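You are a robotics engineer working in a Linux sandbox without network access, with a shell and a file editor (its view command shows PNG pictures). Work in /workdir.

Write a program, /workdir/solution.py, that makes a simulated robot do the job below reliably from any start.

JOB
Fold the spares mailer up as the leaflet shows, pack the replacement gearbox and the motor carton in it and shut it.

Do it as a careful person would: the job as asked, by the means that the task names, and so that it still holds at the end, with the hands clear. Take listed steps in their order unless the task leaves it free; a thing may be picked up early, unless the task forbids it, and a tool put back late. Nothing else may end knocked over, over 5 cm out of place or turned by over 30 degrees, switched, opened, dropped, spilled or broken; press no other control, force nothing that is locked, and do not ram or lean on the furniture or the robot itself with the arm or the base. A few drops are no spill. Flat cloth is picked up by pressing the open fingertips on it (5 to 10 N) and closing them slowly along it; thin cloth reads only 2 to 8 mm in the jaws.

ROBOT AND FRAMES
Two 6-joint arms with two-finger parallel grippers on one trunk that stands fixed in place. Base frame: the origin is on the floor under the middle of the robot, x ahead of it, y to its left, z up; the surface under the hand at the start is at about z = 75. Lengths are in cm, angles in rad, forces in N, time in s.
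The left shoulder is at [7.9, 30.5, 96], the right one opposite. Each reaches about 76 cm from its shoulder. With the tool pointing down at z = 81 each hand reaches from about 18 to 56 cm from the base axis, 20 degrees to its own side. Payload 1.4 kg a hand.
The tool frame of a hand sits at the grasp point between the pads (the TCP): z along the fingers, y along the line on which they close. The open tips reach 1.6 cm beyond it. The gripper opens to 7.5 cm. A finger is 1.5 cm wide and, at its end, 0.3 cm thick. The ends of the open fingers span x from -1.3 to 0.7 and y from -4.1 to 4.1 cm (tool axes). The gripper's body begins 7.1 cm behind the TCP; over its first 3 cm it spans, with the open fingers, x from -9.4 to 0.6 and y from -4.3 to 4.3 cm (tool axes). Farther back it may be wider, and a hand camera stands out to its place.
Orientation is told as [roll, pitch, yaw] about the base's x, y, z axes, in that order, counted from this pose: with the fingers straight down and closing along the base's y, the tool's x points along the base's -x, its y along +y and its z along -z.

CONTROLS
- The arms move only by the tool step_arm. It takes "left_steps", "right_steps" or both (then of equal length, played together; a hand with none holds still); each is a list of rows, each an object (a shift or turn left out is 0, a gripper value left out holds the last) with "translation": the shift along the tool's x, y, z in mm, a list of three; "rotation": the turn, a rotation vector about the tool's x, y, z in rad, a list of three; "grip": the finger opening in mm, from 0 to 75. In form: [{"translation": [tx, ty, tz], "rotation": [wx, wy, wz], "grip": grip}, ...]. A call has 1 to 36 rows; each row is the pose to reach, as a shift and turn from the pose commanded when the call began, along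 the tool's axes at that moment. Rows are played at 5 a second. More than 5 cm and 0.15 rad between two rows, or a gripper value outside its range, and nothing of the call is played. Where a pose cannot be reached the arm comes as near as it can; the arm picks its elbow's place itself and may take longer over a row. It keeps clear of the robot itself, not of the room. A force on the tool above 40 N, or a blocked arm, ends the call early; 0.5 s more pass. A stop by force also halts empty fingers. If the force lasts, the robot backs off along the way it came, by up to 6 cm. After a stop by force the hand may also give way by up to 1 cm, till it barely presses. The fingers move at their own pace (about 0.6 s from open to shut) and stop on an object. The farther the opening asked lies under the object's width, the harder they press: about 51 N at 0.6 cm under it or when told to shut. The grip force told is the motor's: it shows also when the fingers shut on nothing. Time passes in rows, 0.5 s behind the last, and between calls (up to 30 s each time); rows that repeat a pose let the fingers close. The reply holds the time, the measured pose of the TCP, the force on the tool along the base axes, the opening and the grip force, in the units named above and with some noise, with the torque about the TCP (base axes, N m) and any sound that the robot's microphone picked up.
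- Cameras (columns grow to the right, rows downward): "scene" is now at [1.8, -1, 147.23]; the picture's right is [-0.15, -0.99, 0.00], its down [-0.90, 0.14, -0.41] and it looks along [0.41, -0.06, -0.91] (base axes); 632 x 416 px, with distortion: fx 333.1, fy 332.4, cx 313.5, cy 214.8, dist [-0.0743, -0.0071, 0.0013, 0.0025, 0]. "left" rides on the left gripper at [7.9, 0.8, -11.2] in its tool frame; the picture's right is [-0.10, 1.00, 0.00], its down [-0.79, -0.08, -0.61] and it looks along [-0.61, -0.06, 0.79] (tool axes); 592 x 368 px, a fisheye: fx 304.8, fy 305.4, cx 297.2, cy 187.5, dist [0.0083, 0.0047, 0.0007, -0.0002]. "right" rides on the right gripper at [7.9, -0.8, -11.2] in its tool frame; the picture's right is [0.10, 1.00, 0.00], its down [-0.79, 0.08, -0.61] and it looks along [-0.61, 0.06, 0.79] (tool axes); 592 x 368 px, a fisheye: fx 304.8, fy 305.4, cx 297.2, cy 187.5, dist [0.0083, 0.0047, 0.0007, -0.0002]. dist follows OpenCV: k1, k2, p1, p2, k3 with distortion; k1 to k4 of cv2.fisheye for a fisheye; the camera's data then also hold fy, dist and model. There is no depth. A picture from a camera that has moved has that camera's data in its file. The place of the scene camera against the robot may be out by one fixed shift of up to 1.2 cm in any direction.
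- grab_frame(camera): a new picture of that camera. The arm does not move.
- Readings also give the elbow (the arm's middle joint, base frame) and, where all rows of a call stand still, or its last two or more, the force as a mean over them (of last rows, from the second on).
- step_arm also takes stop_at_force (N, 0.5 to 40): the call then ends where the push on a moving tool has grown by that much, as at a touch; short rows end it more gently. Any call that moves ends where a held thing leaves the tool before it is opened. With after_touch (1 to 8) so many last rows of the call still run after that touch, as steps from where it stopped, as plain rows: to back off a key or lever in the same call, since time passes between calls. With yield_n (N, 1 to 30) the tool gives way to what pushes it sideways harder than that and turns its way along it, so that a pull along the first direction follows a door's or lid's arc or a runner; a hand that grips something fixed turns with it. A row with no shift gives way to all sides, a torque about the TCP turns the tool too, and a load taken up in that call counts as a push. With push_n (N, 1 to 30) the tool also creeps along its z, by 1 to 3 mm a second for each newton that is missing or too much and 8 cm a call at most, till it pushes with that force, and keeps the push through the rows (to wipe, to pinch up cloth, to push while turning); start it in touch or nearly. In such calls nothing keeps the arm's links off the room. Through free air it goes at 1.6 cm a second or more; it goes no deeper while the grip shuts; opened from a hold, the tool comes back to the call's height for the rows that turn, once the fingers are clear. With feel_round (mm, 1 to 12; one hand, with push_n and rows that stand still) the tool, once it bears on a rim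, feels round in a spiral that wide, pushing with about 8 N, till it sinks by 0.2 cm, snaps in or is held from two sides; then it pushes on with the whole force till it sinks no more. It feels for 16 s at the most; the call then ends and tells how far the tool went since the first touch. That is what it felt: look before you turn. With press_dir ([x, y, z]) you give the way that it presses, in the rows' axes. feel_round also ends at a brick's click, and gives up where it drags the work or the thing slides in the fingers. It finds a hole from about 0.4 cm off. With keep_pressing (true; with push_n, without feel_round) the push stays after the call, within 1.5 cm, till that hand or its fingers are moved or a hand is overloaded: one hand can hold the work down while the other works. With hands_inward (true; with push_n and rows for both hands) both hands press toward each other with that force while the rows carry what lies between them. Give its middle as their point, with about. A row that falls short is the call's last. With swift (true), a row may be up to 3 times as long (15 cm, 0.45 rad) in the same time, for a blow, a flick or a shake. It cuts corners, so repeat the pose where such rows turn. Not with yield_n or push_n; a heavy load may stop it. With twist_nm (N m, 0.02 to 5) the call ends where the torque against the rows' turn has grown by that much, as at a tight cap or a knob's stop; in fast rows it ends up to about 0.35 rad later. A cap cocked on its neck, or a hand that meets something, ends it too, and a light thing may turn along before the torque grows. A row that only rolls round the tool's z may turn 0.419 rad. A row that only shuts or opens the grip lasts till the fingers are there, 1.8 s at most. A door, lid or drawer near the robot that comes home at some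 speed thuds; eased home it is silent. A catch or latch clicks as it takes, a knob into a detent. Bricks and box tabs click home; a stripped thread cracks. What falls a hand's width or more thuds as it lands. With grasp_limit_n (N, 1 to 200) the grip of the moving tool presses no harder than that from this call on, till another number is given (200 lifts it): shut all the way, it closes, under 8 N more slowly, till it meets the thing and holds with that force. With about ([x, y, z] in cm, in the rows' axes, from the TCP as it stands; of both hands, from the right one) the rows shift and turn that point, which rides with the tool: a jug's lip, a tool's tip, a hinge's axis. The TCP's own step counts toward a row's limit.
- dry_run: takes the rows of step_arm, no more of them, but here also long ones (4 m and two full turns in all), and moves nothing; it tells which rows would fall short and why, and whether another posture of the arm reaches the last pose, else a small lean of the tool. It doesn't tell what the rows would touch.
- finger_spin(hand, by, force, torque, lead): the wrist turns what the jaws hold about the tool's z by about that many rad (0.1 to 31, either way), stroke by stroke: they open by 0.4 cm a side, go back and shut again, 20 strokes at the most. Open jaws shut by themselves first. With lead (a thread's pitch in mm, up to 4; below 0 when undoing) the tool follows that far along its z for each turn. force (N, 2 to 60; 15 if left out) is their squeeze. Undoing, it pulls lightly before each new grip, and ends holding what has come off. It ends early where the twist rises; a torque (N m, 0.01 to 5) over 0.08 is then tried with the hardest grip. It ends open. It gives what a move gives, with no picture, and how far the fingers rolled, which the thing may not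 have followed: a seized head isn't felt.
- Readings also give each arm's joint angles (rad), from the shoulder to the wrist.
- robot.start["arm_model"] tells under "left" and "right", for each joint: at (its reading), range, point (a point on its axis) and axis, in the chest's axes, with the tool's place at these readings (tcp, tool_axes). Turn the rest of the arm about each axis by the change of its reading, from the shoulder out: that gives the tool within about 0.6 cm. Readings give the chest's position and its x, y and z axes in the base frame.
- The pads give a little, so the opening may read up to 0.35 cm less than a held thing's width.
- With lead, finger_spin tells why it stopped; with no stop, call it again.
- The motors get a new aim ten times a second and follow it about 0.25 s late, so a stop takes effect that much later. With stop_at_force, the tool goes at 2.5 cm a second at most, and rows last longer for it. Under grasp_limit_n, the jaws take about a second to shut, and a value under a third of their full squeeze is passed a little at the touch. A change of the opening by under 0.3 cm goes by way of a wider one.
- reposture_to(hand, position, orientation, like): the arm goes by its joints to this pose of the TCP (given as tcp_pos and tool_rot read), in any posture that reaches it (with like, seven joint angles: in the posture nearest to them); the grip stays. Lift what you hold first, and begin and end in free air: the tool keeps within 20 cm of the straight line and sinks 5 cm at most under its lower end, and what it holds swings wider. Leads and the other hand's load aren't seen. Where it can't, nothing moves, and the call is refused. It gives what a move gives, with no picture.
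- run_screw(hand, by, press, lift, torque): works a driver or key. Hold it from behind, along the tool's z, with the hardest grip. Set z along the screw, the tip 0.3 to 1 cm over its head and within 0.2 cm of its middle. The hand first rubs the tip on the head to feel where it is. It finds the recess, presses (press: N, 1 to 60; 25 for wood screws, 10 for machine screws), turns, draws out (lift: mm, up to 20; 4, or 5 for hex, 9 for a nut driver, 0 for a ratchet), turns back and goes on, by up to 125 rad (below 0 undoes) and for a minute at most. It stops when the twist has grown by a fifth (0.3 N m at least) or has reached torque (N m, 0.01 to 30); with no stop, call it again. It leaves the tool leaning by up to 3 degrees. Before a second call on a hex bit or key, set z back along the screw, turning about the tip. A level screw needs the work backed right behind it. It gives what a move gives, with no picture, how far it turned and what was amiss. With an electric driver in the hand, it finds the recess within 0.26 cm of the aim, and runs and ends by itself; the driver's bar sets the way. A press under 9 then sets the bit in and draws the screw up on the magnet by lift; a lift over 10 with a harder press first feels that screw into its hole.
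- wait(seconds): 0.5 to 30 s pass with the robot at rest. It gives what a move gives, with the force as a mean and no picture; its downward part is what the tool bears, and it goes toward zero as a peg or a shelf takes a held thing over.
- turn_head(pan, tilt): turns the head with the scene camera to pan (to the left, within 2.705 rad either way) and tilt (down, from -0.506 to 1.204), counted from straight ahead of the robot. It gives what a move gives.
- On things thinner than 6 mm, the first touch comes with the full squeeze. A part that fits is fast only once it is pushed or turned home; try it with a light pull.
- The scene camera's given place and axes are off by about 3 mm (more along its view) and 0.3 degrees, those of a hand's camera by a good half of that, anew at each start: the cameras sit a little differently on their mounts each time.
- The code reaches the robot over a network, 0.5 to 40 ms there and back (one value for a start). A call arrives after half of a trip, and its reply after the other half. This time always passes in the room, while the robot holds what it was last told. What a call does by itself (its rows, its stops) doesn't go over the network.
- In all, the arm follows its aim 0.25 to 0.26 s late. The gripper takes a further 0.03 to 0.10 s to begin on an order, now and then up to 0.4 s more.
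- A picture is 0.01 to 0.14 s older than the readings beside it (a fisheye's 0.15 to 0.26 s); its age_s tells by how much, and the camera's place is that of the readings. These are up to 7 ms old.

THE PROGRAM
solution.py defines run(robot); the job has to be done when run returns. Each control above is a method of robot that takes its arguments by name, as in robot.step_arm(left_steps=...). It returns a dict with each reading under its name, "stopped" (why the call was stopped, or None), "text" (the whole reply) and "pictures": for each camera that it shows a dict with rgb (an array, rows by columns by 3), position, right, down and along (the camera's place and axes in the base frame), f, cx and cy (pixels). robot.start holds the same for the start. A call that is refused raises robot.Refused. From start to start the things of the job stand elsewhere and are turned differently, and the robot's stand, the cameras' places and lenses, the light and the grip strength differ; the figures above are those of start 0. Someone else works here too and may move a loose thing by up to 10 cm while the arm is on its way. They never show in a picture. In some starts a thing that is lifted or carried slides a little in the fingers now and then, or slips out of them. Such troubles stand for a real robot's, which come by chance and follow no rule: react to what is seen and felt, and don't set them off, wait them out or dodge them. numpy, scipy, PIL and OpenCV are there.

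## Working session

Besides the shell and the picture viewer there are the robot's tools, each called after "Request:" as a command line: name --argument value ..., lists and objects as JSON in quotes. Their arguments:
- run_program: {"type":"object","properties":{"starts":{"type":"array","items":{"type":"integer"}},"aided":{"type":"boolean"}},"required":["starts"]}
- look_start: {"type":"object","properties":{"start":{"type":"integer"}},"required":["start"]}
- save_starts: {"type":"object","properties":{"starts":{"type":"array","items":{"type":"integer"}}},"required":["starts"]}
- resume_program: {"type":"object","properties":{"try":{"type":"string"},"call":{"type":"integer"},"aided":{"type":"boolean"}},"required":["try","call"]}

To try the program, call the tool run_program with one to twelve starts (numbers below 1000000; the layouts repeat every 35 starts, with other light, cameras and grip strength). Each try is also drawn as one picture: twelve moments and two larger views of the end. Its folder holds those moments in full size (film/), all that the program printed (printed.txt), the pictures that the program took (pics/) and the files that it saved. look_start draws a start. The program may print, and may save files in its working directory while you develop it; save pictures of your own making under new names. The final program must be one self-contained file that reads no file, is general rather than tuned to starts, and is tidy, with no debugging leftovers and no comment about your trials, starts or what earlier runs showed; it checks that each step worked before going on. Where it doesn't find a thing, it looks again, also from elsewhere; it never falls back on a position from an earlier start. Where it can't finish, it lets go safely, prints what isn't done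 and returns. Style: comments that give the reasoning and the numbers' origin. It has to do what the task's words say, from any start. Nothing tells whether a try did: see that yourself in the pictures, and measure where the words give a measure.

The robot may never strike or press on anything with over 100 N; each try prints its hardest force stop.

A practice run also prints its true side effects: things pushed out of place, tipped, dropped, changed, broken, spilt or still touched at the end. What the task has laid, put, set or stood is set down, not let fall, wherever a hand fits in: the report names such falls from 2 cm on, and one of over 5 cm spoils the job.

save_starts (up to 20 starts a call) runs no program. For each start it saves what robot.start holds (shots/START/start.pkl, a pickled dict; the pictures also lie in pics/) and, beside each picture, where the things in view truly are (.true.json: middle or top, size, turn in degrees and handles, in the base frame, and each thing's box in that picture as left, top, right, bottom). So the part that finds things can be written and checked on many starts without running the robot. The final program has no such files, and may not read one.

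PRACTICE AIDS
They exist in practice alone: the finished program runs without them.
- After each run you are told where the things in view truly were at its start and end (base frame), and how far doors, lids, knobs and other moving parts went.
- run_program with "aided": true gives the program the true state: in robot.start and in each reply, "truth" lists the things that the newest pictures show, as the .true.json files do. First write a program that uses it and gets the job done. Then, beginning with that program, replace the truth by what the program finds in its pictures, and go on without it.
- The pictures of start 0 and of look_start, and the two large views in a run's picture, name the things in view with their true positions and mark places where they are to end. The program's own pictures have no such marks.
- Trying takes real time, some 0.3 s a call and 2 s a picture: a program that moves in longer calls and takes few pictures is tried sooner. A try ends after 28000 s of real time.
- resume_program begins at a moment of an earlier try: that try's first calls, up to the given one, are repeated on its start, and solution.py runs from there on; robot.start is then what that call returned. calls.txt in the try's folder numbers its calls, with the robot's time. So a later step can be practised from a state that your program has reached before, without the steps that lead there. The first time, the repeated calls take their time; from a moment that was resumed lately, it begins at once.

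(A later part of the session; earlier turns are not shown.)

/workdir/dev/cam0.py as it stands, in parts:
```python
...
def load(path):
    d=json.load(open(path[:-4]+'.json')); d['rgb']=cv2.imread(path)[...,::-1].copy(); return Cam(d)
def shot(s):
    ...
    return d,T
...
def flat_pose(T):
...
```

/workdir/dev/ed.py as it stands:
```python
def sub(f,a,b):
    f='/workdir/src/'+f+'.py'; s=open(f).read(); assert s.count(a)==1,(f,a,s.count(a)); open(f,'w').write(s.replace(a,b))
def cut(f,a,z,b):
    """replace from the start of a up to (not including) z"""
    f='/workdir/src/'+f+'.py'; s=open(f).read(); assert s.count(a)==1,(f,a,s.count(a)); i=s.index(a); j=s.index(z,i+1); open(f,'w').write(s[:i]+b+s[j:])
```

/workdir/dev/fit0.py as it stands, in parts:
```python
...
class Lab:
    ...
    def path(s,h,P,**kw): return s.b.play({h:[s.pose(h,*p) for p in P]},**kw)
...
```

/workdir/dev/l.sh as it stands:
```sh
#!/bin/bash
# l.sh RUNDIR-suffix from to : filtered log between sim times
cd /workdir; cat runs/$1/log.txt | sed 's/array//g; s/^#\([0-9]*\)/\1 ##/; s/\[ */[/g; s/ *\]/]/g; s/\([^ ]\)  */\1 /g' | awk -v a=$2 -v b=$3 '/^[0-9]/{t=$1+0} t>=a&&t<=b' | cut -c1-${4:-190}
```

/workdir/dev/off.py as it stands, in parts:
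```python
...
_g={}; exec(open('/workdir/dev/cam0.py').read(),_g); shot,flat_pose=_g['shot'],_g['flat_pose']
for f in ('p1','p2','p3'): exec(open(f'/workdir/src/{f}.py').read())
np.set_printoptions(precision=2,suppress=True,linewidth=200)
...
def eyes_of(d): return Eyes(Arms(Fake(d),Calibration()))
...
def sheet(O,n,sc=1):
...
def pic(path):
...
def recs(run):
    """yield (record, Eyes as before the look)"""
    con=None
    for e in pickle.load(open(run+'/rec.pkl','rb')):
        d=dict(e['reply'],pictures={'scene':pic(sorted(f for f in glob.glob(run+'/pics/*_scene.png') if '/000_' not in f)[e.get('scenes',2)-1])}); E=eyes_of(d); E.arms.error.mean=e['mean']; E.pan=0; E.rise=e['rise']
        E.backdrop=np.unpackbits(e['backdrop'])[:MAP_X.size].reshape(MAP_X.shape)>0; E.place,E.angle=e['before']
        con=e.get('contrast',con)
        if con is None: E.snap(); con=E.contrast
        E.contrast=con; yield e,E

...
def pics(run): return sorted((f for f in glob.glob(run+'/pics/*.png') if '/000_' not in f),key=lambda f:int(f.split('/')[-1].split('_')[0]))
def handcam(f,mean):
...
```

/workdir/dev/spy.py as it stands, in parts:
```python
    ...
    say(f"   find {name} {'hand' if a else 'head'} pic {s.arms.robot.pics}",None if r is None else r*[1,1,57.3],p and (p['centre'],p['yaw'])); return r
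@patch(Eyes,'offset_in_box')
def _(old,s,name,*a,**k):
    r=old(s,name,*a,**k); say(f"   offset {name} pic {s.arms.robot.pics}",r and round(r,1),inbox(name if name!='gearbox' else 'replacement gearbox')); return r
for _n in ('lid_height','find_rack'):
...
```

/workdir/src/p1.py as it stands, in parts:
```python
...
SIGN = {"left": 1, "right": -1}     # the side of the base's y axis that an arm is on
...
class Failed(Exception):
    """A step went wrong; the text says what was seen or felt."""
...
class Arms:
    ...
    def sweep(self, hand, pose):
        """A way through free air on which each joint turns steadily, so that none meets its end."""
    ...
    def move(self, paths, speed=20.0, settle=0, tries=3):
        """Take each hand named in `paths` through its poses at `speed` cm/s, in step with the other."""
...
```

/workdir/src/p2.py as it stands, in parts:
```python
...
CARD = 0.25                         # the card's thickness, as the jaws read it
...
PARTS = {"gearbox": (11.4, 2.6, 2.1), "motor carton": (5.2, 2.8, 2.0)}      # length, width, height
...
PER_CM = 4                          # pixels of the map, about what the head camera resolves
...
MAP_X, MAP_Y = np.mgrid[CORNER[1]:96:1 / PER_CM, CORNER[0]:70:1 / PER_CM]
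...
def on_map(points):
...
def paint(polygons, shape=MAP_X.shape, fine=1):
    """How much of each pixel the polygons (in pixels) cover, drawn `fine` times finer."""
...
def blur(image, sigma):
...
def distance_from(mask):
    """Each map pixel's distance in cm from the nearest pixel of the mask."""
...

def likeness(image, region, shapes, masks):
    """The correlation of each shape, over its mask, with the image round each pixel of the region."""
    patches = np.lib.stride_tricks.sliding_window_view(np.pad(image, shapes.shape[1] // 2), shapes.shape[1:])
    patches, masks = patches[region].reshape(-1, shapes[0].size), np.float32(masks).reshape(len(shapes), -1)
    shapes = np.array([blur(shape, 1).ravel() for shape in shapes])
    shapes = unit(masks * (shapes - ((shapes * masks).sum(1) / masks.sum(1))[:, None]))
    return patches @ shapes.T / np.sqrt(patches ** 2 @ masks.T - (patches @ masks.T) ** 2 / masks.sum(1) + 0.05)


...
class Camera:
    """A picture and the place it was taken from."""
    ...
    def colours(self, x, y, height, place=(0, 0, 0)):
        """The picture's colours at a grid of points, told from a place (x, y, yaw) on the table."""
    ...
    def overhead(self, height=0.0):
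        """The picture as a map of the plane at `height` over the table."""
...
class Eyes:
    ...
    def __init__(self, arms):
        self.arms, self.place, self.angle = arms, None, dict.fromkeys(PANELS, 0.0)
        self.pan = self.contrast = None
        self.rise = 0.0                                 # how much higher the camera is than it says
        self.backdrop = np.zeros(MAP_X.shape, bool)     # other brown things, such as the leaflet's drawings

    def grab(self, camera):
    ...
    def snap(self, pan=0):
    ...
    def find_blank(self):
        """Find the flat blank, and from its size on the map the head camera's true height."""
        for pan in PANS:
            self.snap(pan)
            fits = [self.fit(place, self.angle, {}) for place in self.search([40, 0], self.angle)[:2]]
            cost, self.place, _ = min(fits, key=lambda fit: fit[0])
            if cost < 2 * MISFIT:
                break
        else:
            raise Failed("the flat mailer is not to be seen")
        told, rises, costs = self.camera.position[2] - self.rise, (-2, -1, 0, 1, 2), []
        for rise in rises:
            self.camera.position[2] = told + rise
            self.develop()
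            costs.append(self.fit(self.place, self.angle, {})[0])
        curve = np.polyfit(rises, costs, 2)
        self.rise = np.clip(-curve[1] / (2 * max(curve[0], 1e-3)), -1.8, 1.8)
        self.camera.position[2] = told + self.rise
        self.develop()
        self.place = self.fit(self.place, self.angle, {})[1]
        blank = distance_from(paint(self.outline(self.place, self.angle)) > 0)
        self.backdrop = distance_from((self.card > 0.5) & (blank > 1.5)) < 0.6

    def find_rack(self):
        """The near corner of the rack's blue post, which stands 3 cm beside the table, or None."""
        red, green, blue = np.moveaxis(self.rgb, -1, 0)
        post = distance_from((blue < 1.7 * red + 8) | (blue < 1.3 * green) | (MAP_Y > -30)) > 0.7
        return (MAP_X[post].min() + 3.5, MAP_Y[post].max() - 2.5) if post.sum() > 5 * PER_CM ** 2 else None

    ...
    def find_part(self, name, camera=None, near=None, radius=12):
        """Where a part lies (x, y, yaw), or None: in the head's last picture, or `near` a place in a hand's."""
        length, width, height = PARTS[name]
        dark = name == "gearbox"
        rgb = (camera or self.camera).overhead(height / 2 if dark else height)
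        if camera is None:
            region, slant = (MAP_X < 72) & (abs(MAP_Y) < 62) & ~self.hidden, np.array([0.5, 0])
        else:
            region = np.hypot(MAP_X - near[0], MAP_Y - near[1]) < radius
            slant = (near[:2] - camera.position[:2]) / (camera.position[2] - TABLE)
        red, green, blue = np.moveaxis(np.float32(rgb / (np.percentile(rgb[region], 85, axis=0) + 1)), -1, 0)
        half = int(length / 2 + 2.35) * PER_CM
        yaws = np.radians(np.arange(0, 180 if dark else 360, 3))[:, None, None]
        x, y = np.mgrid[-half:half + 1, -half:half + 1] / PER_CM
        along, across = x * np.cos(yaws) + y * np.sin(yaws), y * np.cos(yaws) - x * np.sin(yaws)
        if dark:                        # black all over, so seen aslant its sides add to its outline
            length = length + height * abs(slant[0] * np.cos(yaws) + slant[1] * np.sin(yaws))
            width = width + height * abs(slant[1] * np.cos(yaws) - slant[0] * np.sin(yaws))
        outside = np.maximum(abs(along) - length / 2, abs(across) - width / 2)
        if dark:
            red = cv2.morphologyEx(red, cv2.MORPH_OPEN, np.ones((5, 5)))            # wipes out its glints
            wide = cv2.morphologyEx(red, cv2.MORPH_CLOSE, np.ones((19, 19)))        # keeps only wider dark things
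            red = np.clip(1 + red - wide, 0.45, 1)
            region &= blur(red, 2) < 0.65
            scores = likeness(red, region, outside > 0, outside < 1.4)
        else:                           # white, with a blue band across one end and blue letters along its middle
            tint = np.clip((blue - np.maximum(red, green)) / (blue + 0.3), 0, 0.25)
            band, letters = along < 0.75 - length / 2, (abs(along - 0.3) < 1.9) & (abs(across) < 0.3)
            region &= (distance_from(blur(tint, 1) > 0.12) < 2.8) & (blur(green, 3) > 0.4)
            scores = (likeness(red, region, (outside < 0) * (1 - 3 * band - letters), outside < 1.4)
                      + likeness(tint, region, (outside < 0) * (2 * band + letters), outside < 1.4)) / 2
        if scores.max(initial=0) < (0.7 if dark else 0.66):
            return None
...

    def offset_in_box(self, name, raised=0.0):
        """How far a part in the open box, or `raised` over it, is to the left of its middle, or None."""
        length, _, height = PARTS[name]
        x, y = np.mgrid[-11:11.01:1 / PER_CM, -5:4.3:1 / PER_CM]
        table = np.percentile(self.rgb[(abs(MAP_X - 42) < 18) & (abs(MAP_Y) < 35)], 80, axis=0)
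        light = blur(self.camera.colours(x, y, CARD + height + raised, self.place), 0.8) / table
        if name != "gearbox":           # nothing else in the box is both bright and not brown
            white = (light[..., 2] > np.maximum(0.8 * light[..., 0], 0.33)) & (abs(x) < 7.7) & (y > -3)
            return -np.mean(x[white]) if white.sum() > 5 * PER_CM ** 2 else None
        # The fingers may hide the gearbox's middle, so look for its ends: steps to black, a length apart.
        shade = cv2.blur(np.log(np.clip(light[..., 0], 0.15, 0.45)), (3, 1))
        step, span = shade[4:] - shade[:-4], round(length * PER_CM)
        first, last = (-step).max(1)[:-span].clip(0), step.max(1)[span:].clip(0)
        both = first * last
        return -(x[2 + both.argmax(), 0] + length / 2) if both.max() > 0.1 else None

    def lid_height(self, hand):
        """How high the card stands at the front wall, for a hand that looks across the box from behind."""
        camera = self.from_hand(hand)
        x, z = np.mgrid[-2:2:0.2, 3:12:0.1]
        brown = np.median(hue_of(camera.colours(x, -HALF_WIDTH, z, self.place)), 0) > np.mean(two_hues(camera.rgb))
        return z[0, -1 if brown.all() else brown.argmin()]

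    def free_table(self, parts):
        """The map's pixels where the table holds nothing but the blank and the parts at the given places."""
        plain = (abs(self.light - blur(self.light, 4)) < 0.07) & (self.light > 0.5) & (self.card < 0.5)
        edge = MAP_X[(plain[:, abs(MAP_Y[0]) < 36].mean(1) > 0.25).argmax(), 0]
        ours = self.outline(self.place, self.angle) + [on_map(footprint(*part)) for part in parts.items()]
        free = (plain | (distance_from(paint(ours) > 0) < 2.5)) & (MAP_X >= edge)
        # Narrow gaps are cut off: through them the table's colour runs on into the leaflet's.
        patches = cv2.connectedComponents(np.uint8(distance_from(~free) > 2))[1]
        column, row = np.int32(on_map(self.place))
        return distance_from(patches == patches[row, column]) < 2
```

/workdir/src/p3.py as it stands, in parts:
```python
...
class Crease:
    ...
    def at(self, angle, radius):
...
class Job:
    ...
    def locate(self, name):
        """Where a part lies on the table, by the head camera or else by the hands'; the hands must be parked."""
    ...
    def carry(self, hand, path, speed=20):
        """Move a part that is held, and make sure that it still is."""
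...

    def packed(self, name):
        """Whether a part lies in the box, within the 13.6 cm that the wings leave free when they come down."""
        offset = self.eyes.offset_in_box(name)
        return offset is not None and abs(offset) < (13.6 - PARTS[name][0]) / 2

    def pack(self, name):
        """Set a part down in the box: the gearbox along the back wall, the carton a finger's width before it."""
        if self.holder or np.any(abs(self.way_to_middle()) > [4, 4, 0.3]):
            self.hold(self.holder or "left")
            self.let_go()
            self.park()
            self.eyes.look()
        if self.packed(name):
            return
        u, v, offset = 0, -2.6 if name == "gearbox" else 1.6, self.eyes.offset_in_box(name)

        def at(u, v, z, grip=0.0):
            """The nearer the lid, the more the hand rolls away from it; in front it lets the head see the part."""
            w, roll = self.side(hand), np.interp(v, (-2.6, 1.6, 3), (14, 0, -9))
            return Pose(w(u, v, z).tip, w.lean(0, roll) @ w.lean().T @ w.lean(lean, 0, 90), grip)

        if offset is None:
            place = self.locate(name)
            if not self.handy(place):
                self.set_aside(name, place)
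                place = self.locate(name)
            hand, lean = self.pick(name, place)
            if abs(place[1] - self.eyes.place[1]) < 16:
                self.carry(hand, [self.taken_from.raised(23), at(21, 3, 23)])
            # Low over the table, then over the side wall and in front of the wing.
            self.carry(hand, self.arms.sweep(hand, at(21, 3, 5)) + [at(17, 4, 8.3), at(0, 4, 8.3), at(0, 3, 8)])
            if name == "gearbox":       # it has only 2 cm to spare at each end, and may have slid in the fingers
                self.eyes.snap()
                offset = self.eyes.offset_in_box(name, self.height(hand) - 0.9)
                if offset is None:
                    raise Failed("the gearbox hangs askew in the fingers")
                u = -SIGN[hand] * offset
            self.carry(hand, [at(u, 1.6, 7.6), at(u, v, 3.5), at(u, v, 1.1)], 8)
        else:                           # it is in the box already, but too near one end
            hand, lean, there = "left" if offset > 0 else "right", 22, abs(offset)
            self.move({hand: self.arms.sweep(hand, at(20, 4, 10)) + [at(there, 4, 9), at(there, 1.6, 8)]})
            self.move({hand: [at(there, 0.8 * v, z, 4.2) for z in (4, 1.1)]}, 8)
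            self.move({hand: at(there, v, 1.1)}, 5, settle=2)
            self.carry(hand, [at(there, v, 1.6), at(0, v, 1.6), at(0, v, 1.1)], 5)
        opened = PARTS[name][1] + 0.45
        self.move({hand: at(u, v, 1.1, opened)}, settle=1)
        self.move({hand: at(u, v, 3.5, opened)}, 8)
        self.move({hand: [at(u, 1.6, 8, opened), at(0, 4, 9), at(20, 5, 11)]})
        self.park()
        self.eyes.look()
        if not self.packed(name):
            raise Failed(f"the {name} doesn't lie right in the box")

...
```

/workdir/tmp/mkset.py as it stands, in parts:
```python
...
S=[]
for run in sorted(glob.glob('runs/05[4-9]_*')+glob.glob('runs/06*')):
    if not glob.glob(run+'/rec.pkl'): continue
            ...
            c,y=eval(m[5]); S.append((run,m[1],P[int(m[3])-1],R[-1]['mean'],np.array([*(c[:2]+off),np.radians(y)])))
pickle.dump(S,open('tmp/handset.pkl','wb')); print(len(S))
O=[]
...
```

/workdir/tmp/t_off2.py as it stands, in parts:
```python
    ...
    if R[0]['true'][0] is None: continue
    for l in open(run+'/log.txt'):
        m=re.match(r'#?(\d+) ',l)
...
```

View /workdir/tmp/m.png

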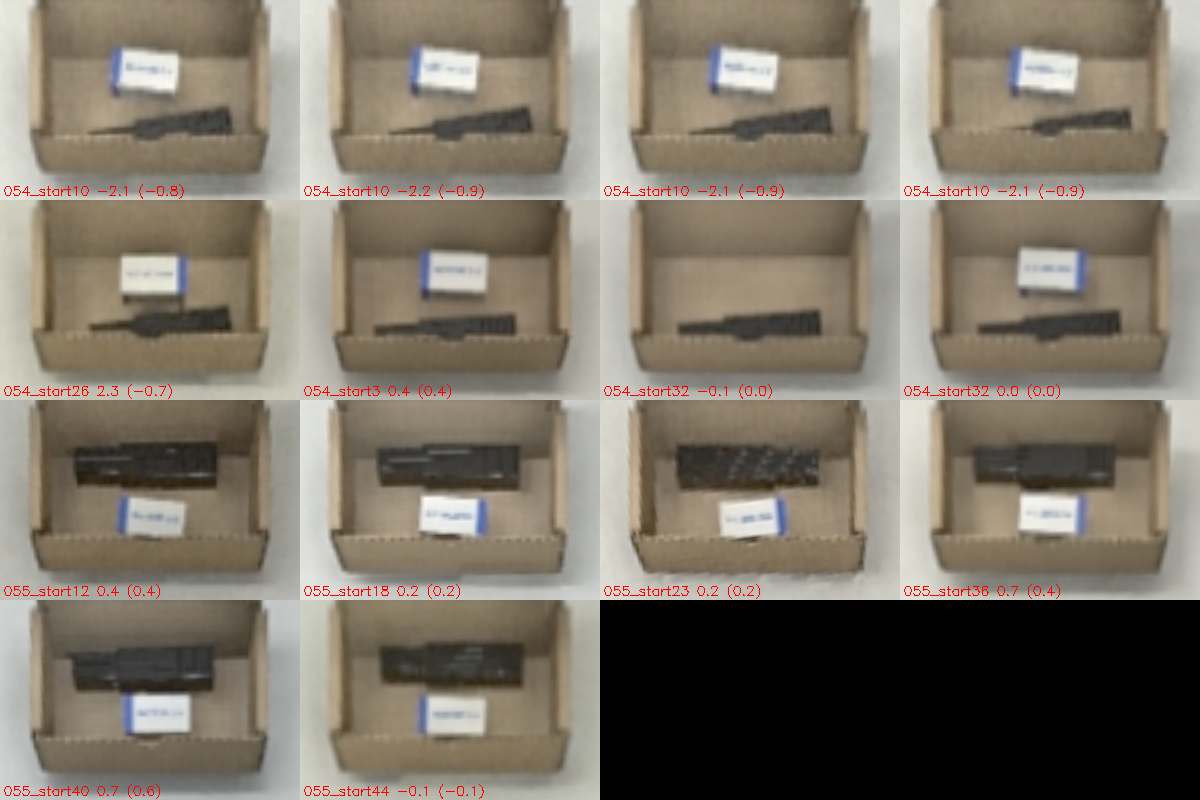

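```bash
cd /workdir && cat > tmp/e1.py <<'EOF'
exec(open('/workdir/dev/ed.py').read())
cut('p2','    def offset_in_box(','    def lid_height(','''    def find_in_box(self, name, raised=0.0):
        """How far to the left and to the front of the open box's middle a part is, or None.

        A part that hangs `raised` in the fingers is looked for along the front wall, clear of the hand.
        """
        length, _, height = PARTS[name]
        x, y = np.mgrid[-11:11.01:1 / PER_CM, -5:-1 if raised else 4.6:1 / PER_CM]
        table = np.percentile(self.rgb[(abs(MAP_X - 42) < 18) & (abs(MAP_Y) < 35)], 80, axis=0)
        red, _, blue = np.moveaxis(blur(self.camera.colours(x, y, CARD + height + raised, self.place), 0.8) / table, -1, 0)
        if name != "gearbox":           # nothing else in the box is both bright and not brown
            white = (blue > np.maximum(0.8 * red, 0.33)) & (abs(x) < 7.7) & (y > -3)
            return -np.array([x[white].mean(), y[white].mean()]) if white.sum() > 5 * PER_CM ** 2 else None
        # The fingers may hide the gearbox's middle, so look for its ends: steps out of brown, a length apart.
        brown = cv2.blur(np.log(np.clip(red - blue, 0.04, 0.15)), (2 * PER_CM + 1, 1))
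        step, span = brown[4:] - brown[:-4], round(length * PER_CM)
        both = (-step[:-span]).clip(0) * step[span:].clip(0)
        best = np.nonzero(both >= 0.8 * both.max())
        return -np.array([x[2:][best].mean() + span / PER_CM / 2, y[best].mean()]) if both.max() > 0.1 else None

''')
EOF
python3 tmp/e1.py; cat > tmp/t_off3.py <<'EOF'
exec(open('/workdir/dev/off.py').read())
S=pickle.load(open('tmp/offset.pkl','rb')); d,T=shot(0); E=eyes_of(d)
A={}
for run,f,rise,place,raised,tr in S:
    c=Camera(pic(f)); c.position[2]+=rise; E.camera=c; E.place=place; E.rgb=blur(c.overhead(),.6)
    r=E.find_in_box('gearbox',raised)
    A.setdefault('none' if tr is None else 'hover' if raised else 'front' if tr[1]>0 else 'back',[]).append('-' if r is None else str(r) if tr is None else "%.1f,%.1f"%tuple(r-tr[:2]))
for k,v in A.items(): print(k,' '.join(v))
EOF
python3 tmp/t_off3.py
```

```text
none - - - - - - - - - - - - - - - - - - - - - - - - - - -
hover 0.0,0.9 0.1,-0.1 -0.0,0.6 0.2,0.3 0.0,0.8 -0.0,0.5 -0.1,0.7 0.2,0.5 0.1,-0.2 0.0,1.1 -0.0,0.9 0.1,1.0 0.1,1.0 0.1,1.2 0.1,0.9 -0.0,0.8 -0.1,0.8 0.1,0.6 0.1,0.9
front -0.1,0.2 -1.4,-6.7 -1.4,-6.7 -1.2,-6.7 -1.2,-6.8 -0.0,-0.4 -0.1,0.3 0.0,0.3 0.0,0.1 -0.1,-0.2 -0.1,0.2 3.0,-5.4 0.0,-0.2 -1.1,-2.8 -0.0,-0.3 1.5,-4.2 -0.1,-0.3 0.0,-0.3 -0.1,0.2 -0.2,-0.4
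back -0.1,0.3 -0.1,0.4 -0.0,0.3 -0.0,0.5 -0.1,0.3 -0.0,0.4 0.0,0.1 0.0,0.1 -0.1,0.4 -0.1,0.5 0.2,0.0 0.2,0.1 0.1,0.4 -0.1,0.5 0.1,0.2 0.1,0.5 -0.1,0.5 0.0,0.7 0.1,0.3 0.0,0.1 -0.2,0.2 -0.1,0.3 0.0,-0.0 0.0,0.1 -0.0,0.0 -0.0,0.3 -0.0,0.4 0.0,0.6
```

```bash
cd /workdir && cat > tmp/e2.py <<'EOF'
exec(open('/workdir/dev/ed.py').read())
sub('p2','''        red, _, blue = np.moveaxis(blur(self.camera.colours(x, y, CARD + height + raised, self.place), 0.8) / table, -1, 0)
''','''        rgb = blur(self.camera.colours(x, y, CARD + height + raised, self.place), 0.8)
        red, _, blue = np.moveaxis(rgb / table, -1, 0)
''')
cut('p3','    def packed(self, name):','    def pack(self','''    def packed(self, name):
        """Whether a part lies in the box, within the 13.6 cm that the wings leave free when they come down.

        The gearbox must also be far enough back to leave room for the carton.
        """
        there = self.eyes.find_in_box(name)
        return there is not None and abs(there[0]) < (13.6 - PARTS[name][0]) / 2 and (name != "gearbox" or there[1] < -1.4)

''')
sub('p3','''        u, v, offset = 0, -2.6 if name == "gearbox" else 1.6, self.eyes.offset_in_box(name)
''','''        u, v, there = 0, -2.6 if name == "gearbox" else 1.6, self.eyes.find_in_box(name)
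''')
sub('p3','''        if offset is None:
            place = self.locate(name)''','''        if there is None:
            place = self.locate(name)''')
sub('p3','''                offset = self.eyes.offset_in_box(name, self.height(hand) - 0.9)
                if offset is None:
                    raise Failed("the gearbox hangs askew in the fingers")
                u = -SIGN[hand] * offset
''','''                there = self.eyes.find_in_box(name, self.height(hand) - 0.9)
                if there is None:
                    raise Failed("the gearbox hangs askew in the fingers")
                u = -SIGN[hand] * there[0]
''')
cut('p3','        else:                           # it is in the box already','        opened = PARTS','''        else:                           # it is in the box already, but not where it should be
            hand, lean = "left" if there[0] > 0 else "right", 22
            there = abs(there[0]), np.clip(there[1], -2.6, 2.2)
            self.move({hand: self.arms.sweep(hand, at(20, 4, 10)) + [at(there[0], 4, 9), at(there[0], 1.6, 8)]})
            self.move({hand: [at(there[0], 0.8 * there[1], z, 4.2) for z in (4, 1.1)]}, 8)
            self.move({hand: at(*there, 1.1)}, 5, settle=2)
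            self.carry(hand, [at(*there, 1.6), at(0, v, 1.6), at(0, v, 1.1)], 5)
''')
EOF
python3 tmp/e2.py; sed -i "s/@patch(Eyes,'offset_in_box')/@patch(Eyes,'find_in_box')/; s/r and round(r,1),inbox/None if r is None else '%.1f,%.1f'%tuple(r),inbox/" dev/spy.py
dev/l.sh 055_start37 0 75 150 | head -50; cat runs/055_start37/printed.txt | head
```

```text
0 ## call 0 survey M[46.0, -7.8, 75.1] -12.0 t0
3 survey+1>park: L[36. 10.9 27.1]F[0 0 0]w0.00 R[36. 11. 27.1]F[0 0 -1]w0.00 | 
   @ replacement gearbox [43.7, 30.2, 76.0] -153.0 0 
   @ motor carton [50.8, -25.0, 76.0] 167.0 0 
   find_rack [49.8 -55.5]
8 calibrate+5: L[30.2 13.9 18.1]F[0 0 0]w7.47 R[16.7 4.2 18.]F[0 0 0]w7.47 | 
10 calibrate+5: L[27.1 9.1 12.8]F[0 0 1]w7.47 R[12. 1.1 12.9]F[0 0 0]w7.47 | 
13 calibrate+5: L[23.5 11.4 12.1]F[0 0 0]w7.47 R[9.6 4.5 12.1]F[0 0 -1]w7.47 | 
16 calibrate+7>park: L[40. 25.8 27.1]F[0 0 0]w0.00 R[30.5 11.4 27.]F[0 0 1]w0.00 | 
16 look call 14 pic 8 cost 2 at [46.5 -8.4] 348 err [0.5 -0.6] 0.4 
16 look call 15 pic 9 cost 1 at [46.5 -8.4] 348 err [0.5 -0.6] 0.4 
16 ## call 15 square_up M[46.0, -7.8, 75.1] -12.0 t0
16 look call 16 pic 10 cost 2 at [46.5 -8.4] 348 err [0.5 -0.6] 0.3 
   find gearbox head pic 11 [44.2 30. 24.] ([43.7, 30.2, 76.0], -153.0)
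   find motor carton head pic 12 [51.2 -25.8 165.] ([50.8, -25.0, 76.0], 167.0)
20 pick+9: L[35.5 12.4 8.2]F[0 -1 -2]w6.51 | 
   find gearbox hand pic 13 [45. 30.2 24.] ([43.7, 30.2, 76.0], -153.0)
23 pick+19: L[37.6 9.4 0.7]F[0 -1 -2]w6.51 | 
24 pick+21: L[37.6 9.3 0.7]F[0 -1 -2]w2.51 | 
26 pick+22>carry: L[36.9 10.4 4.]F[0 0 1]w2.51 | 
27 put_down+1>carry: L[49.8 14.2 4.3]F[0 0 0]w2.51 | 
29 put_down+2>carry: L[50.2 12.8 0.8]F[0 -1 -2]w2.51 | 
30 set_aside+12>put_down: L[50.1 12.7 0.8]F[0 -1 -2]w6.01 | 
31 set_aside+12>put_down: L[49.7 14.9 7.]F[0 0 1]w6.01 | 
33 set_aside+13>park: L[40. 26.1 26.8]F[-1 1 2]w0.00 | 
   @ replacement gearbox [42.8, 43.6, 76.0] -180.0 0 
33 look call 29 pic 14 cost 1 at [46.5 -8.4] 348 err [0.5 -0.6] 0.4 
   find gearbox head pic 15 [22.5 58.2 87.] ([42.8, 43.6, 76.0], -180.0)
   find motor carton head pic 16 [51.2 -25.8 165.] ([50.8, -25.0, 76.0], 167.0)
37 pick+9: R[15.8 -5.1 8.]F[0 0 -1]w6.48 | 
   find motor carton hand pic 17 [51. -25.5 165.] ([50.8, -25.0, 76.0], 167.0)
39 pick+19: R[15.7 -7.7 0.6]F[0 0 -1]w6.48 | 
41 pick+21: R[15.7 -7.8 0.7]F[0 -1 -1]w2.73 | 
42 pick+22>carry: R[15.8 -6.5 4.]F[0 0 1]w2.73 | 
44 put_down+1>carry: R[16.8 -10.4 4.4]F[0 0 0]w2.73 | 
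45 put_down+2>carry: R[16.6 -11.7 0.7]F[0 -1 -1]w2.73 | 
46 set_aside+12>put_down: R[16.4 -11.9 0.8]F[0 0 -1]w6.04 | 
47 set_aside+12>put_down: R[17.1 -9.5 6.9]F[0 0 1]w6.04 | 
50 set_aside+13>park: R[30.5 11.5 26.8]F[0 1 1]w0.00 | 
   @ motor carton [54.6, -26.2, 76.0] 178.0 0 
50 look call 45 pic 18 cost 2 at [46.5 -8.4] 348 err [0.5 -0.6] 0.4 
   find gearbox head pic 19 [22.5 58.2 87.] ([42.8, 43.6, 76.0], -180.0)
   find motor carton head pic 20 [55. -27. 183.] ([54.6, -26.2, 76.0], 178.0)
54 slide_blank+26: L[16.2 3.8 0.6]F[-1 0 -9]w0.00 R[8.2 -4. 0.2]F[0 0 -8]w0.00 | 
58 slide_blank+27: L[21.8 13.9 0.7]F[2 3 -9]w0.00 R[-0.7 0.3 0.3]F[-4 2 -8]w0.00 | M[42.1, -0.7, 75.2] 1.0 t0
60 slide_blank+29: L[21.7 14. 5.6]F[0 0 1]w0.00 R[-0.5 0.3 5.1]F[0 0 1]w0.00 | 
62 slide_blank+30>park: L[40.1 26.1 26.8]F[0 1 1]w0.00 R[30.6 11.5 26.9]F[0 1 1]w0.00 | 
62 look call 55 pic 21 cost 5 at [42.4 -1.3] 360 err [0.4 -0.6] -0.7 
65 calibrate+5: L[24.3 0.7 6.1]F[0 0 0]w7.47 R[21.7 1. 6.1]F[0 0 0]w7.50 | 
67 calibrate+5: L[12.3 2. 5.9]F[0 0 1]w7.47 R[9.8 2.2 5.9]F[0 0 0]w7.50 | 
Could not pack the gearbox: the part isn't in the fingers.
Not done either: pack the motor carton, see that the gearbox still lies clear of the wings, fold the tuck flap, lower the lid, shut the lid
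```

```bash
cd /workdir && cat > tmp/e3.py <<'EOF'
exec(open('/workdir/dev/ed.py').read())
sub('p2','''        self.rise = 0.0                                 # how much higher the camera is than it says
''','''        self.rise = 0.0                                 # how much higher the camera is than it says
        self.edge = 0.0                                 # the x of the table's front edge
''')
sub('p2','''        self.backdrop = distance_from((self.card > 0.5) & (blank > 1.5)) < 0.6
''','''        self.backdrop = distance_from((self.card > 0.5) & (blank > 1.5)) < 0.6
        self.edge = MAP_X[(self.bare()[:, abs(MAP_Y[0]) < 36].mean(1) > 0.25).argmax(), 0]

    def bare(self):
        """The map's pixels that look like the table: evenly light, and not brown."""
        return (abs(self.light - blur(self.light, 4)) < 0.07) & (self.light > 0.5) & (self.card < 0.5)
''')
sub('p2','''        plain = (abs(self.light - blur(self.light, 4)) < 0.07) & (self.light > 0.5) & (self.card < 0.5)
        edge = MAP_X[(plain[:, abs(MAP_Y[0]) < 36].mean(1) > 0.25).argmax(), 0]
''','')
sub('p2','''(plain | (distance_from(paint(ours) > 0) < 2.5)) & (MAP_X >= edge)''','''(self.bare() | (distance_from(paint(ours) > 0) < 2.5)) & (MAP_X >= self.edge)''')
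sub('p2','''        red, green, blue = np.moveaxis(np.float32(rgb / (np.percentile(rgb[region], 85''','''        region &= (MAP_X > self.edge) & (MAP_Y > self.arms.rack[1])
        red, green, blue = np.moveaxis(np.float32(rgb / (np.percentile(rgb[region], 85''')
EOF
python3 tmp/e3.py
cat > tmp/t_false.py <<'EOF'
src=open('/workdir/dev/off.py').read().replace("exec(open(f'/workdir/src/{f}.py').read())","exec(open(f'/workdir/src/{f}.py').read().replace('if scores.max(initial=0) < (0.7 if dark else 0.66):','self.score=scores.max(initial=0)\\n        if scores.max(initial=0) < 0.3:'))")
exec(src)
for run in sorted(glob.glob('runs/05[45]_*')):
    R=pickle.load(open(run+'/rec.pkl','rb')); P=pics(run); t=0; out=[]
    e,E=next(recs(run)); E.snap(); E.place=e['place']; edge=MAP_X[(E.bare()[:, abs(MAP_Y[0]) < 36].mean(1) > 0.25).argmax(), 0]
    seen=set()
    for l in open(run+'/log.txt'):
        m=re.match(r'#?(\d+) ',l)
        if m: t=int(m[1])
        m=re.match(r'\s+find (.*) head pic (\d+) (.*?) (\(\[.*)',l)
        if m and m[1]=='gearbox':
            e=[e for e in R if e['reply']['t']<=t+.5][-1]; c,y=eval(m[4])
            d=dict(e['reply'],pictures={'scene':pic(P[int(m[2])-1])}); E=eyes_of(d); E.arms.error.mean=e['mean']; E.pan=0; E.rise=e['rise']; E.contrast=e['contrast']; E.snap(); E.edge=edge; E.arms.rack=e['rack']
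            pan=round(np.arctan2(E.camera.axes[1,2],E.camera.axes[0,2]),1); key=(pan,tuple(np.round(c)),t>300)
            if key in seen: continue
            seen.add(key)
            r=E.find_part(m[1]); s=E.score; ok=r is not None and np.hypot(*(r[:2]-c[:2]))<3
            if ok:
                E.hidden|=np.hypot(MAP_X-c[0],MAP_Y-c[1])<12; r=E.find_part(m[1])
            out.append(f"{pan or ''}{'+%.2f'%s if ok else '-(%.0f,%.0f)'%tuple(c[:2])}"+(f"/F{E.score:.2f}{np.int32(r[:2])}" if E.score>.55 else ''))
    print(run[5:],edge,' '.join(out))
EOF
python3 tmp/t_false.py
```

```text
054_start10 35.25 -(57,42)/F0.93[60 42] -(57,42)/F0.93[60 42]
054_start12 21.5 +0.89/F0.55[ 44 -48] +0.89
054_start18 20.5 +0.93/F0.56[ 43 -43] +0.82/F0.57[ 43 -43] +0.82/F0.81[39  3]
054_start21 26.0 +0.90/F0.60[ 48 -44] +0.86/F0.72[38  2]
054_start23 20.25 +0.71/F0.61[36 59] +0.87/F0.57[26 58] +0.87/F0.56[26 58]
054_start26 21.25 +0.93/F0.56[32 58] +0.85/F0.56[32 58] +0.85/F0.57[32 58]
054_start3 33.0 +0.94/F0.55[ 56 -52] +0.92/F0.55[ 56 -52] +0.91/F0.73[37  0]
054_start32 24.25 +0.96/F0.59[ 48 -43] +0.86/F0.59[ 48 -43] +0.86/F0.59[ 48 -43]
054_start33 25.0 +0.93/F0.59[ 48 -43] +0.79/F0.58[ 48 -43] +0.78/F0.59[ 48 -43]
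054_start7 20.25 +0.77/F0.57[ 44 -44] -(33,50)/F0.80[39  4]
055_start10 35.25 -(57,42)/F0.93[60 42] -(57,42)/F0.93[60 42]
055_start12 21.5 +0.89 +0.89
055_start18 20.5 +0.93/F0.57[ 43 -43] +0.81/F0.58[ 44 -43] +0.81/F0.80[39  4]
055_start23 20.25 +0.72/F0.60[36 59] +0.87/F0.57[30 59] +0.86/F0.80[39  0]
055_start36 34.25 +0.86/F0.62[ 57 -44] +0.86/F0.71[38 -1]
055_start37 24.75 +0.94/F0.57[ 47 -53] +0.83/F0.57[ 47 -53] +0.83/F0.73[38  2]
055_start40 34.5 +0.85/F0.62[ 58 -48] +0.83/F0.62[ 58 -48] +0.83/F0.62[ 58 -48]
055_start41 30.25 +0.88 +0.89 +0.92/F0.75[37  0]
055_start43 19.75 +0.95/F0.59[31 61] +0.82/F0.59[31 61] +0.81/F0.59[31 61]
055_start44 22.0 +0.91/F0.57[ 45 -49] +0.84/F0.57[ 45 -48] +0.84
055_start46 20.5 +0.83/F0.77[32 61] +0.83/F0.79[32 49]
055_start50 24.0 +0.96/F0.63[39 60] +0.82/F0.60[40 60] +0.83/F0.80[37  1]
```

```bash
cd /workdir && cat > tmp/t_v.py <<'EOF'
exec(open('/workdir/dev/off.py').read())
O=[]
for run in ('055_start46','054_start7','055_start23'):
    run='runs/'+run; P=pics(run)
    ks=[int(m) for m in re.findall(r'find gearbox head pic (\d+)',open(run+'/log.txt').read())]
    for k in (ks[0],ks[-1]):
        O.append(np.uint8(Camera(pic(P[k-1])).overhead(1))[::-1,::-1,::-1][60:340].copy())
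sheet(O,2)
G=np.array([[*shot(s)[1][n]['centre'][:2]] for s in range(35) for n in ('replacement gearbox','motor carton') if n in shot(s)[1]]); print(len(G),G.min(0),G.max(0),np.sort(G[:,1])[[0,1,2,-3,-2,-1]])
EOF
python3 tmp/t_v.py
```

```text
70 [ 20.6 -48.2] [62.4 49.5] [-48.2 -46.1 -44.3  46.2  47.2  49.5]
```

View /workdir/tmp/m.png

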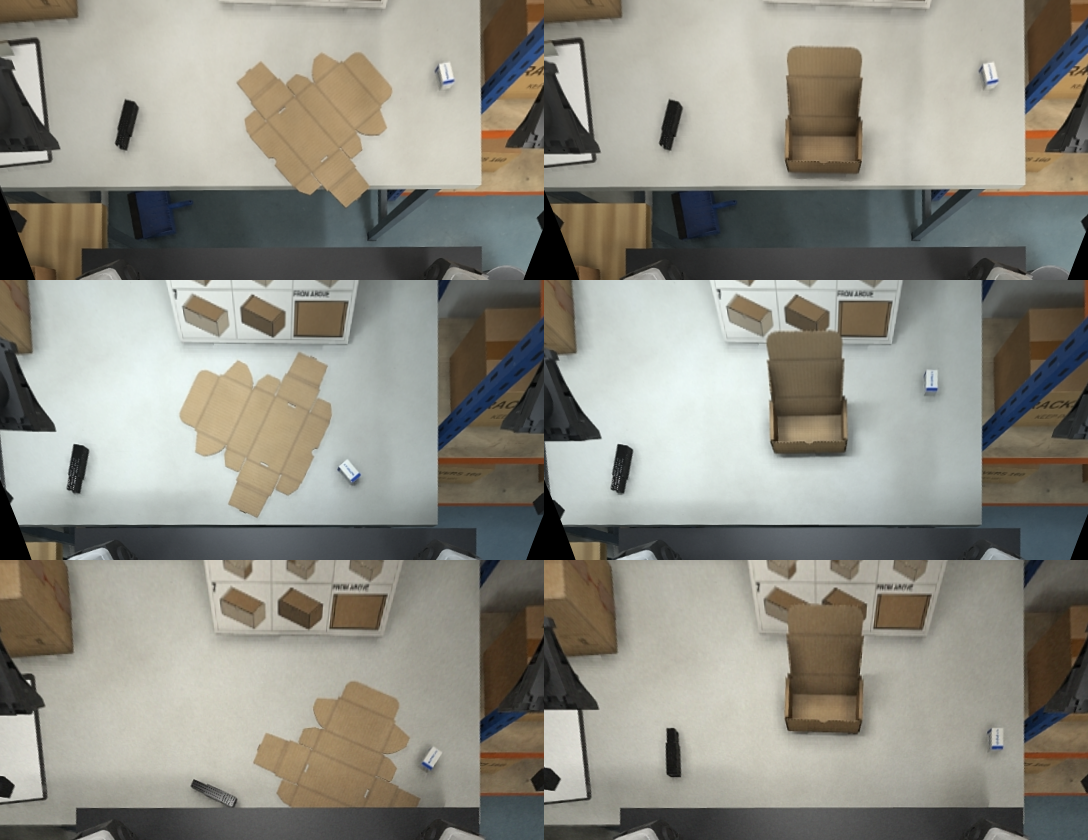

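```bash
cd /workdir && cat > tmp/e4.py <<'EOF'
exec(open('/workdir/dev/ed.py').read())
sub('p2','''        self.edge = MAP_X[(self.bare()[:, abs(MAP_Y[0]) < 36].mean(1) > 0.25).argmax(), 0]
''','''        beside = (blank > 2) & (abs(MAP_Y) < 36)
        off_table = (self.bare() & beside).sum(1) < 0.25 * beside.sum(1)
        self.edge = MAP_X[off_table & (MAP_X[:, 0] < self.place[0]), 0].max(initial=0) - 1.5    # bare() begins that far in
''')
sub('p2','''def likeness(image, region, shapes, masks):
    """The correlation of each shape, over its mask, with the image round each pixel of the region."""''','''def likeness(image, region, shapes, masks, faint=0.01):
    """The correlation of each shape, over its mask, with the image round each pixel of the region.

    It is lessened where the image varies by little more than `faint`.
    """''')
sub('p2','''    return patches @ shapes.T / np.sqrt(patches ** 2 @ masks.T - (patches @ masks.T) ** 2 / masks.sum(1) + 0.05)''','''    spread = (patches ** 2 + faint ** 2) @ masks.T - (patches @ masks.T) ** 2 / masks.sum(1)
    return patches @ shapes.T / np.sqrt(spread)''')
sub('p2','''            red = np.clip(1 + red - wide, 0.45, 1)
            region &= blur(red, 2) < 0.65
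            scores = likeness(red, region, outside > 0, outside < 1.4)''','''            red = np.clip(1 + red - wide, 0.45, 1)
            region &= blur(red, 2) < 0.65
            scores = likeness(red, region, outside > 0, outside < 1.4, 0.15)''')
EOF
python3 tmp/e4.py
cat > tmp/t_false.py <<'EOF'
src=open('/workdir/dev/off.py').read().replace("exec(open(f'/workdir/src/{f}.py').read())","exec(re.sub('if scores.max.initial=0. < .*:','self.score=scores.max(initial=0)\\n        if scores.max(initial=0) < 0.3:',open(f'/workdir/src/{f}.py').read()))")
import re,os
exec(src)
if not os.path.exists('tmp/headset.pkl'):
  S=[]
  def keep(tag,d,E,name,c,st): S.append((tag,{k:v for k,v in d.items() if k!='truth'},dict(rise=E.rise,contrast=E.contrast,edge=E.edge,place=st[0],angle=st[1]),E.find_rack() or E.arms.rack,st[2],name,c))
  for s in range(35):
    d,T=shot(s); d['pictures']={'scene':d['pictures']['scene']}; E=eyes_of(d); E.pan=0
    try: E.find_blank()
    except Exception as e: print(s,e); continue
    off=(E.place-flat_pose(T))[:2]
    for n,k in zip(PARTS,('replacement gearbox','motor carton')): keep(f's{s}',d,E,n,T[k]['centre'][:2]+off,(E.place,E.angle,E.arms.error.mean))
  for run in sorted(glob.glob('runs/05[4-9]_*')+glob.glob('runs/06*')):
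    R=pickle.load(open(run+'/rec.pkl','rb')); P=pics(run); t=0
    e,E=next(recs(run)); E.place=None; E.backdrop[:]=False; E.find_blank(); seen=set(); off=(e['place']-e['true'][0])[:2]
    for l in open(run+'/log.txt'):
        m=re.match(r'#?(\d+) ',l)
        if m: t=int(m[1])
        m=re.match(r'\s+find (.*) head pic (\d+) (.*?) (\(\[.*)',l)
        if m:
            e=[e for e in R if e['reply']['t']<=t+.5][-1]; c,y=eval(m[4]); d=dict(e['reply'],pictures={'scene':pic(P[int(m[2])-1])})
            key=(m[1],round(d['pictures']['scene']['along'][1],1),tuple(np.round(c)),t>300)
            if key not in seen: seen.add(key); keep(run[6:].replace('_start','.'),d,E,m[1],c[:2]+off,(e['place'],e['angle'],e['mean']))
  pickle.dump(S,open('tmp/headset.pkl','wb'))
S=pickle.load(open('tmp/headset.pkl','rb'))
print({s[0]:float(s[2]['edge']) for s in S if s[0][0]!='s'})
for name in PARTS:
  TR=[];FA=[];MISS=[]
  for tag,d,st,rack,mean,n,c in S:
    if n!=name: continue
    E=eyes_of(d); E.arms.error.mean=mean; E.pan=0; E.__dict__.update(st); E.snap(); E.arms.rack=rack
    h=E.hidden.copy(); near=np.hypot(MAP_X-c[0],MAP_Y-c[1])
    E.hidden=h|(near>3); E.find_part(n); col,row=np.int32(on_map(c))
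    (MISS if h[row,col] else TR).append((round(float(E.score),2),tag))
    E.hidden=h|(near<10); r=E.find_part(n); FA.append((round(float(E.score),2),tag,r is not None and np.int32(r[:2]).tolist()))
  print(name,len(TR),'true',sorted(TR)[:8],'median',sorted(TR)[len(TR)//2],'\n hidden',sorted(MISS),'\n false',sorted(FA,key=lambda f:f[0])[-8:])
d,T=shot(0); E=eyes_of(d); E.place=np.zeros(3)
for name in PARTS:
    o=[]
    for run,n,f,mean,p in pickle.load(open('tmp/handset.pkl','rb')):
        if n==name: r=E.find_part(n,handcam(f,mean),p+[2,1,0]); o.append((round(float(E.score),2),run[6:].replace('_start','.'),r is not None and round(float(np.hypot(*(r-p)[:2])),1)))
    print('hand',name,len(o),sorted(o)[:14])
EOF
python3 tmp/mkset.py; time python3 tmp/t_false.py
```

```text
92
{'54.10': 35.5, '54.12': 19.75, '54.18': 19.75, '54.21': 24.25, '54.23': 18.5, '54.26': 19.5, '54.3': 33.0, '54.32': 23.75, '54.33': 24.5, '54.7': 19.75, '55.10': 35.5, '55.12': 19.75, '55.18': 19.75, '55.23': 18.5, '55.36': 34.25, '55.37': 24.0, '55.40': 34.5, '55.41': 28.75, '55.43': 19.0, '55.44': 20.25, '55.46': 34.25, '55.50': 23.25}Traceback (most recent call last):
  File "/workdir/tmp/t_false.py", line 33, in <module>
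    E.hidden=h|(near>3); E.find_part(n); col,row=np.int32(on_map(c))
                         ~~~~~~~~~~~^^^
  File "<string>", line 444, in find_part
    return _quantile_unchecked(
        a, q, axis, out, overwrite_input, method, keepdims, weights)
    return _ureduce(a,
                    func=_quantile_ureduce_func,
    ...<5 lines>...
                    overwrite_input=overwrite_input,
                    method=method)
    r = func(a, **kwargs)
    result = _quantile(arr,
                       quantiles=q,
    ...<2 lines>...
                       out=out,
                       weights=wgt)
    slices_having_nans = np.isnan(arr[-1, ...])
                                  ~~~^^^^^^^^^
IndexError: index -1 is out of bounds for axis 0 with size 0

real	1m0.330s
user	0m53.936s
sys	0m3.379s
```

```bash
cd /workdir && cat > tmp/e5.py <<'EOF'
exec(open('/workdir/dev/ed.py').read())
sub('p2','''        region &= (MAP_X > self.edge) & (MAP_Y > self.arms.rack[1])
''','')
sub('p2','''        half = int(length / 2 + 2.35) * PER_CM
''','''        region &= (MAP_X > self.edge) & (MAP_Y > self.arms.rack[1])
        half = int(length / 2 + 2.35) * PER_CM
''')
EOF
python3 tmp/e5.py
python3 - <<'EOF'
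s=open('/workdir/tmp/t_false.py').read()
s=s.replace("open(f'/workdir/src/{f}.py').read()))\")","open(f'/workdir/src/{f}.py').read().replace('(MAP_X > self.edge) &','ONLY & (MAP_X > self.edge) &')))\")")
s=s.replace("E.hidden=h|(near>3);","ONLY=near<4;").replace("E.hidden=h|(near<10);","ONLY=near>10;").replace("d,T=shot(0); E=eyes_of(d);","ONLY=True; d,T=shot(0); E=eyes_of(d);")
open('/workdir/tmp/t_false.py','w').write(s)
EOF
time python3 tmp/t_false.py | tail -n +2
```

```text
gearbox 80 true [(0.53, '54.23'), (0.54, '55.23'), (0.58, 's23'), (0.63, 's18'), (0.66, '54.7'), (0.66, '54.7'), (0.68, '54.33'), (0.68, '54.33')] median (0.76, '54.12') 
 hidden [(0.0, 's19'), (0.0, 's20'), (0.0, 's29'), (0.0, 's33'), (0.0, 's4'), (0.0, 's5'), (0.0, 's9'), (0.54, 's8'), (0.62, 's31'), (0.68, 's27'), (0.7, 's32'), (0.71, 's2'), (0.73, 's21')] 
 false [(0.52, 's31', [51, -37]), (0.53, 's4', [56, -38]), (0.56, '55.41', [37, 4]), (0.57, '55.50', [37, 5]), (0.58, '54.18', [39, 3]), (0.58, '55.18', [39, 2]), (0.58, '55.23', [39, 0]), (0.59, '54.7', [39, 4])]
motor carton 88 true [(0.62, 's17'), (0.7, 's13'), (0.72, 's6'), (0.81, 's10'), (0.81, 's25'), (0.81, 's29'), (0.82, '54.3'), (0.82, '55.18')] median (0.87, '55.43') 
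 hidden [(0.0, 's20'), (0.0, 's9'), (0.11, 's28'), (0.4, 's15')] 
 false [(0.56, 's6', [29, 21]), (0.56, 's11', [34, -28]), (0.56, 's14', [29, -23]), (0.58, 's8', [21, 32]), (0.59, '54.3', [33, -27]), (0.59, '54.3', [33, -27]), (0.59, '54.3', [33, -27]), (0.6, 's1', [35, -22])]
hand gearbox 43 [(0.0, '55.37', False), (0.23, '55.37', False), (0.25, '55.37', False), (0.28, '55.37', False), (0.41, '55.50', 4.0), (0.42, '55.50', 6.0), (0.43, '55.50', 4.0), (0.43, '55.50', 4.2), (0.46, '55.23', 12.2), (0.52, '54.23', 1.2), (0.73, '54.33', 0.4), (0.75, '55.23', 0.3), (0.76, '54.18', 0.7), (0.76, '54.26', 0.4)]
hand motor carton 49 [(0.71, '54.12', 0.3), (0.73, '54.12', 0.3), (0.73, '54.12', 0.3), (0.73, '54.12', 0.3), (0.73, '54.12', 0.3), (0.74, '54.12', 0.2), (0.74, '54.12', 0.2), (0.74, '54.12', 0.2), (0.74, '54.12', 0.3), (0.74, '55.12', 0.2), (0.75, '54.12', 0.2), (0.75, '54.12', 0.2), (0.75, '54.12', 0.2), (0.75, '54.12', 0.2)]
real	0m24.165s
user	0m40.132s
sys	0m1.169s
```

```bash
cd /workdir && cat > tmp/t_v.py <<'EOF'
exec(open('/workdir/dev/off.py').read())
O=[]
def add(rgb,p):
    red=np.float32(rgb[...,0]/np.percentile(rgb[np.hypot(MAP_X-p[0],MAP_Y-p[1])<12,0],85)); op=cv2.morphologyEx(red, cv2.MORPH_OPEN, np.ones((5, 5))); wide=cv2.morphologyEx(op, cv2.MORPH_CLOSE, np.ones((19, 19))); th=np.clip(1+op-wide,.45,1)
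    c,r=np.int32(on_map(p)); W=np.s_[r-48:r+48,c-48:c+48]
    for im in (rgb[W][...,::-1],)+tuple(np.dstack([a[W]*220]*3) for a in (op,th)): O.append(cv2.resize(np.uint8(im.clip(0,255))[::-1,::-1],None,fx=2,fy=2))
for run,n,f,mean,p in pickle.load(open('tmp/handset.pkl','rb')):
    if n=='gearbox' and run.endswith('t23') and p[0]<30: add(handcam(f,mean).overhead(1),p)
for tag,d,st,rack,mean,n,c in pickle.load(open('tmp/headset.pkl','rb')):
    if n=='gearbox' and (tag in('54.23','55.23','s23') and c[0]<30 or tag=='s18'): add(Camera(d['pictures']['scene']).overhead(1),c)
sheet(O,6)
EOF
python3 tmp/t_v.py
```

```text
(no output)
```

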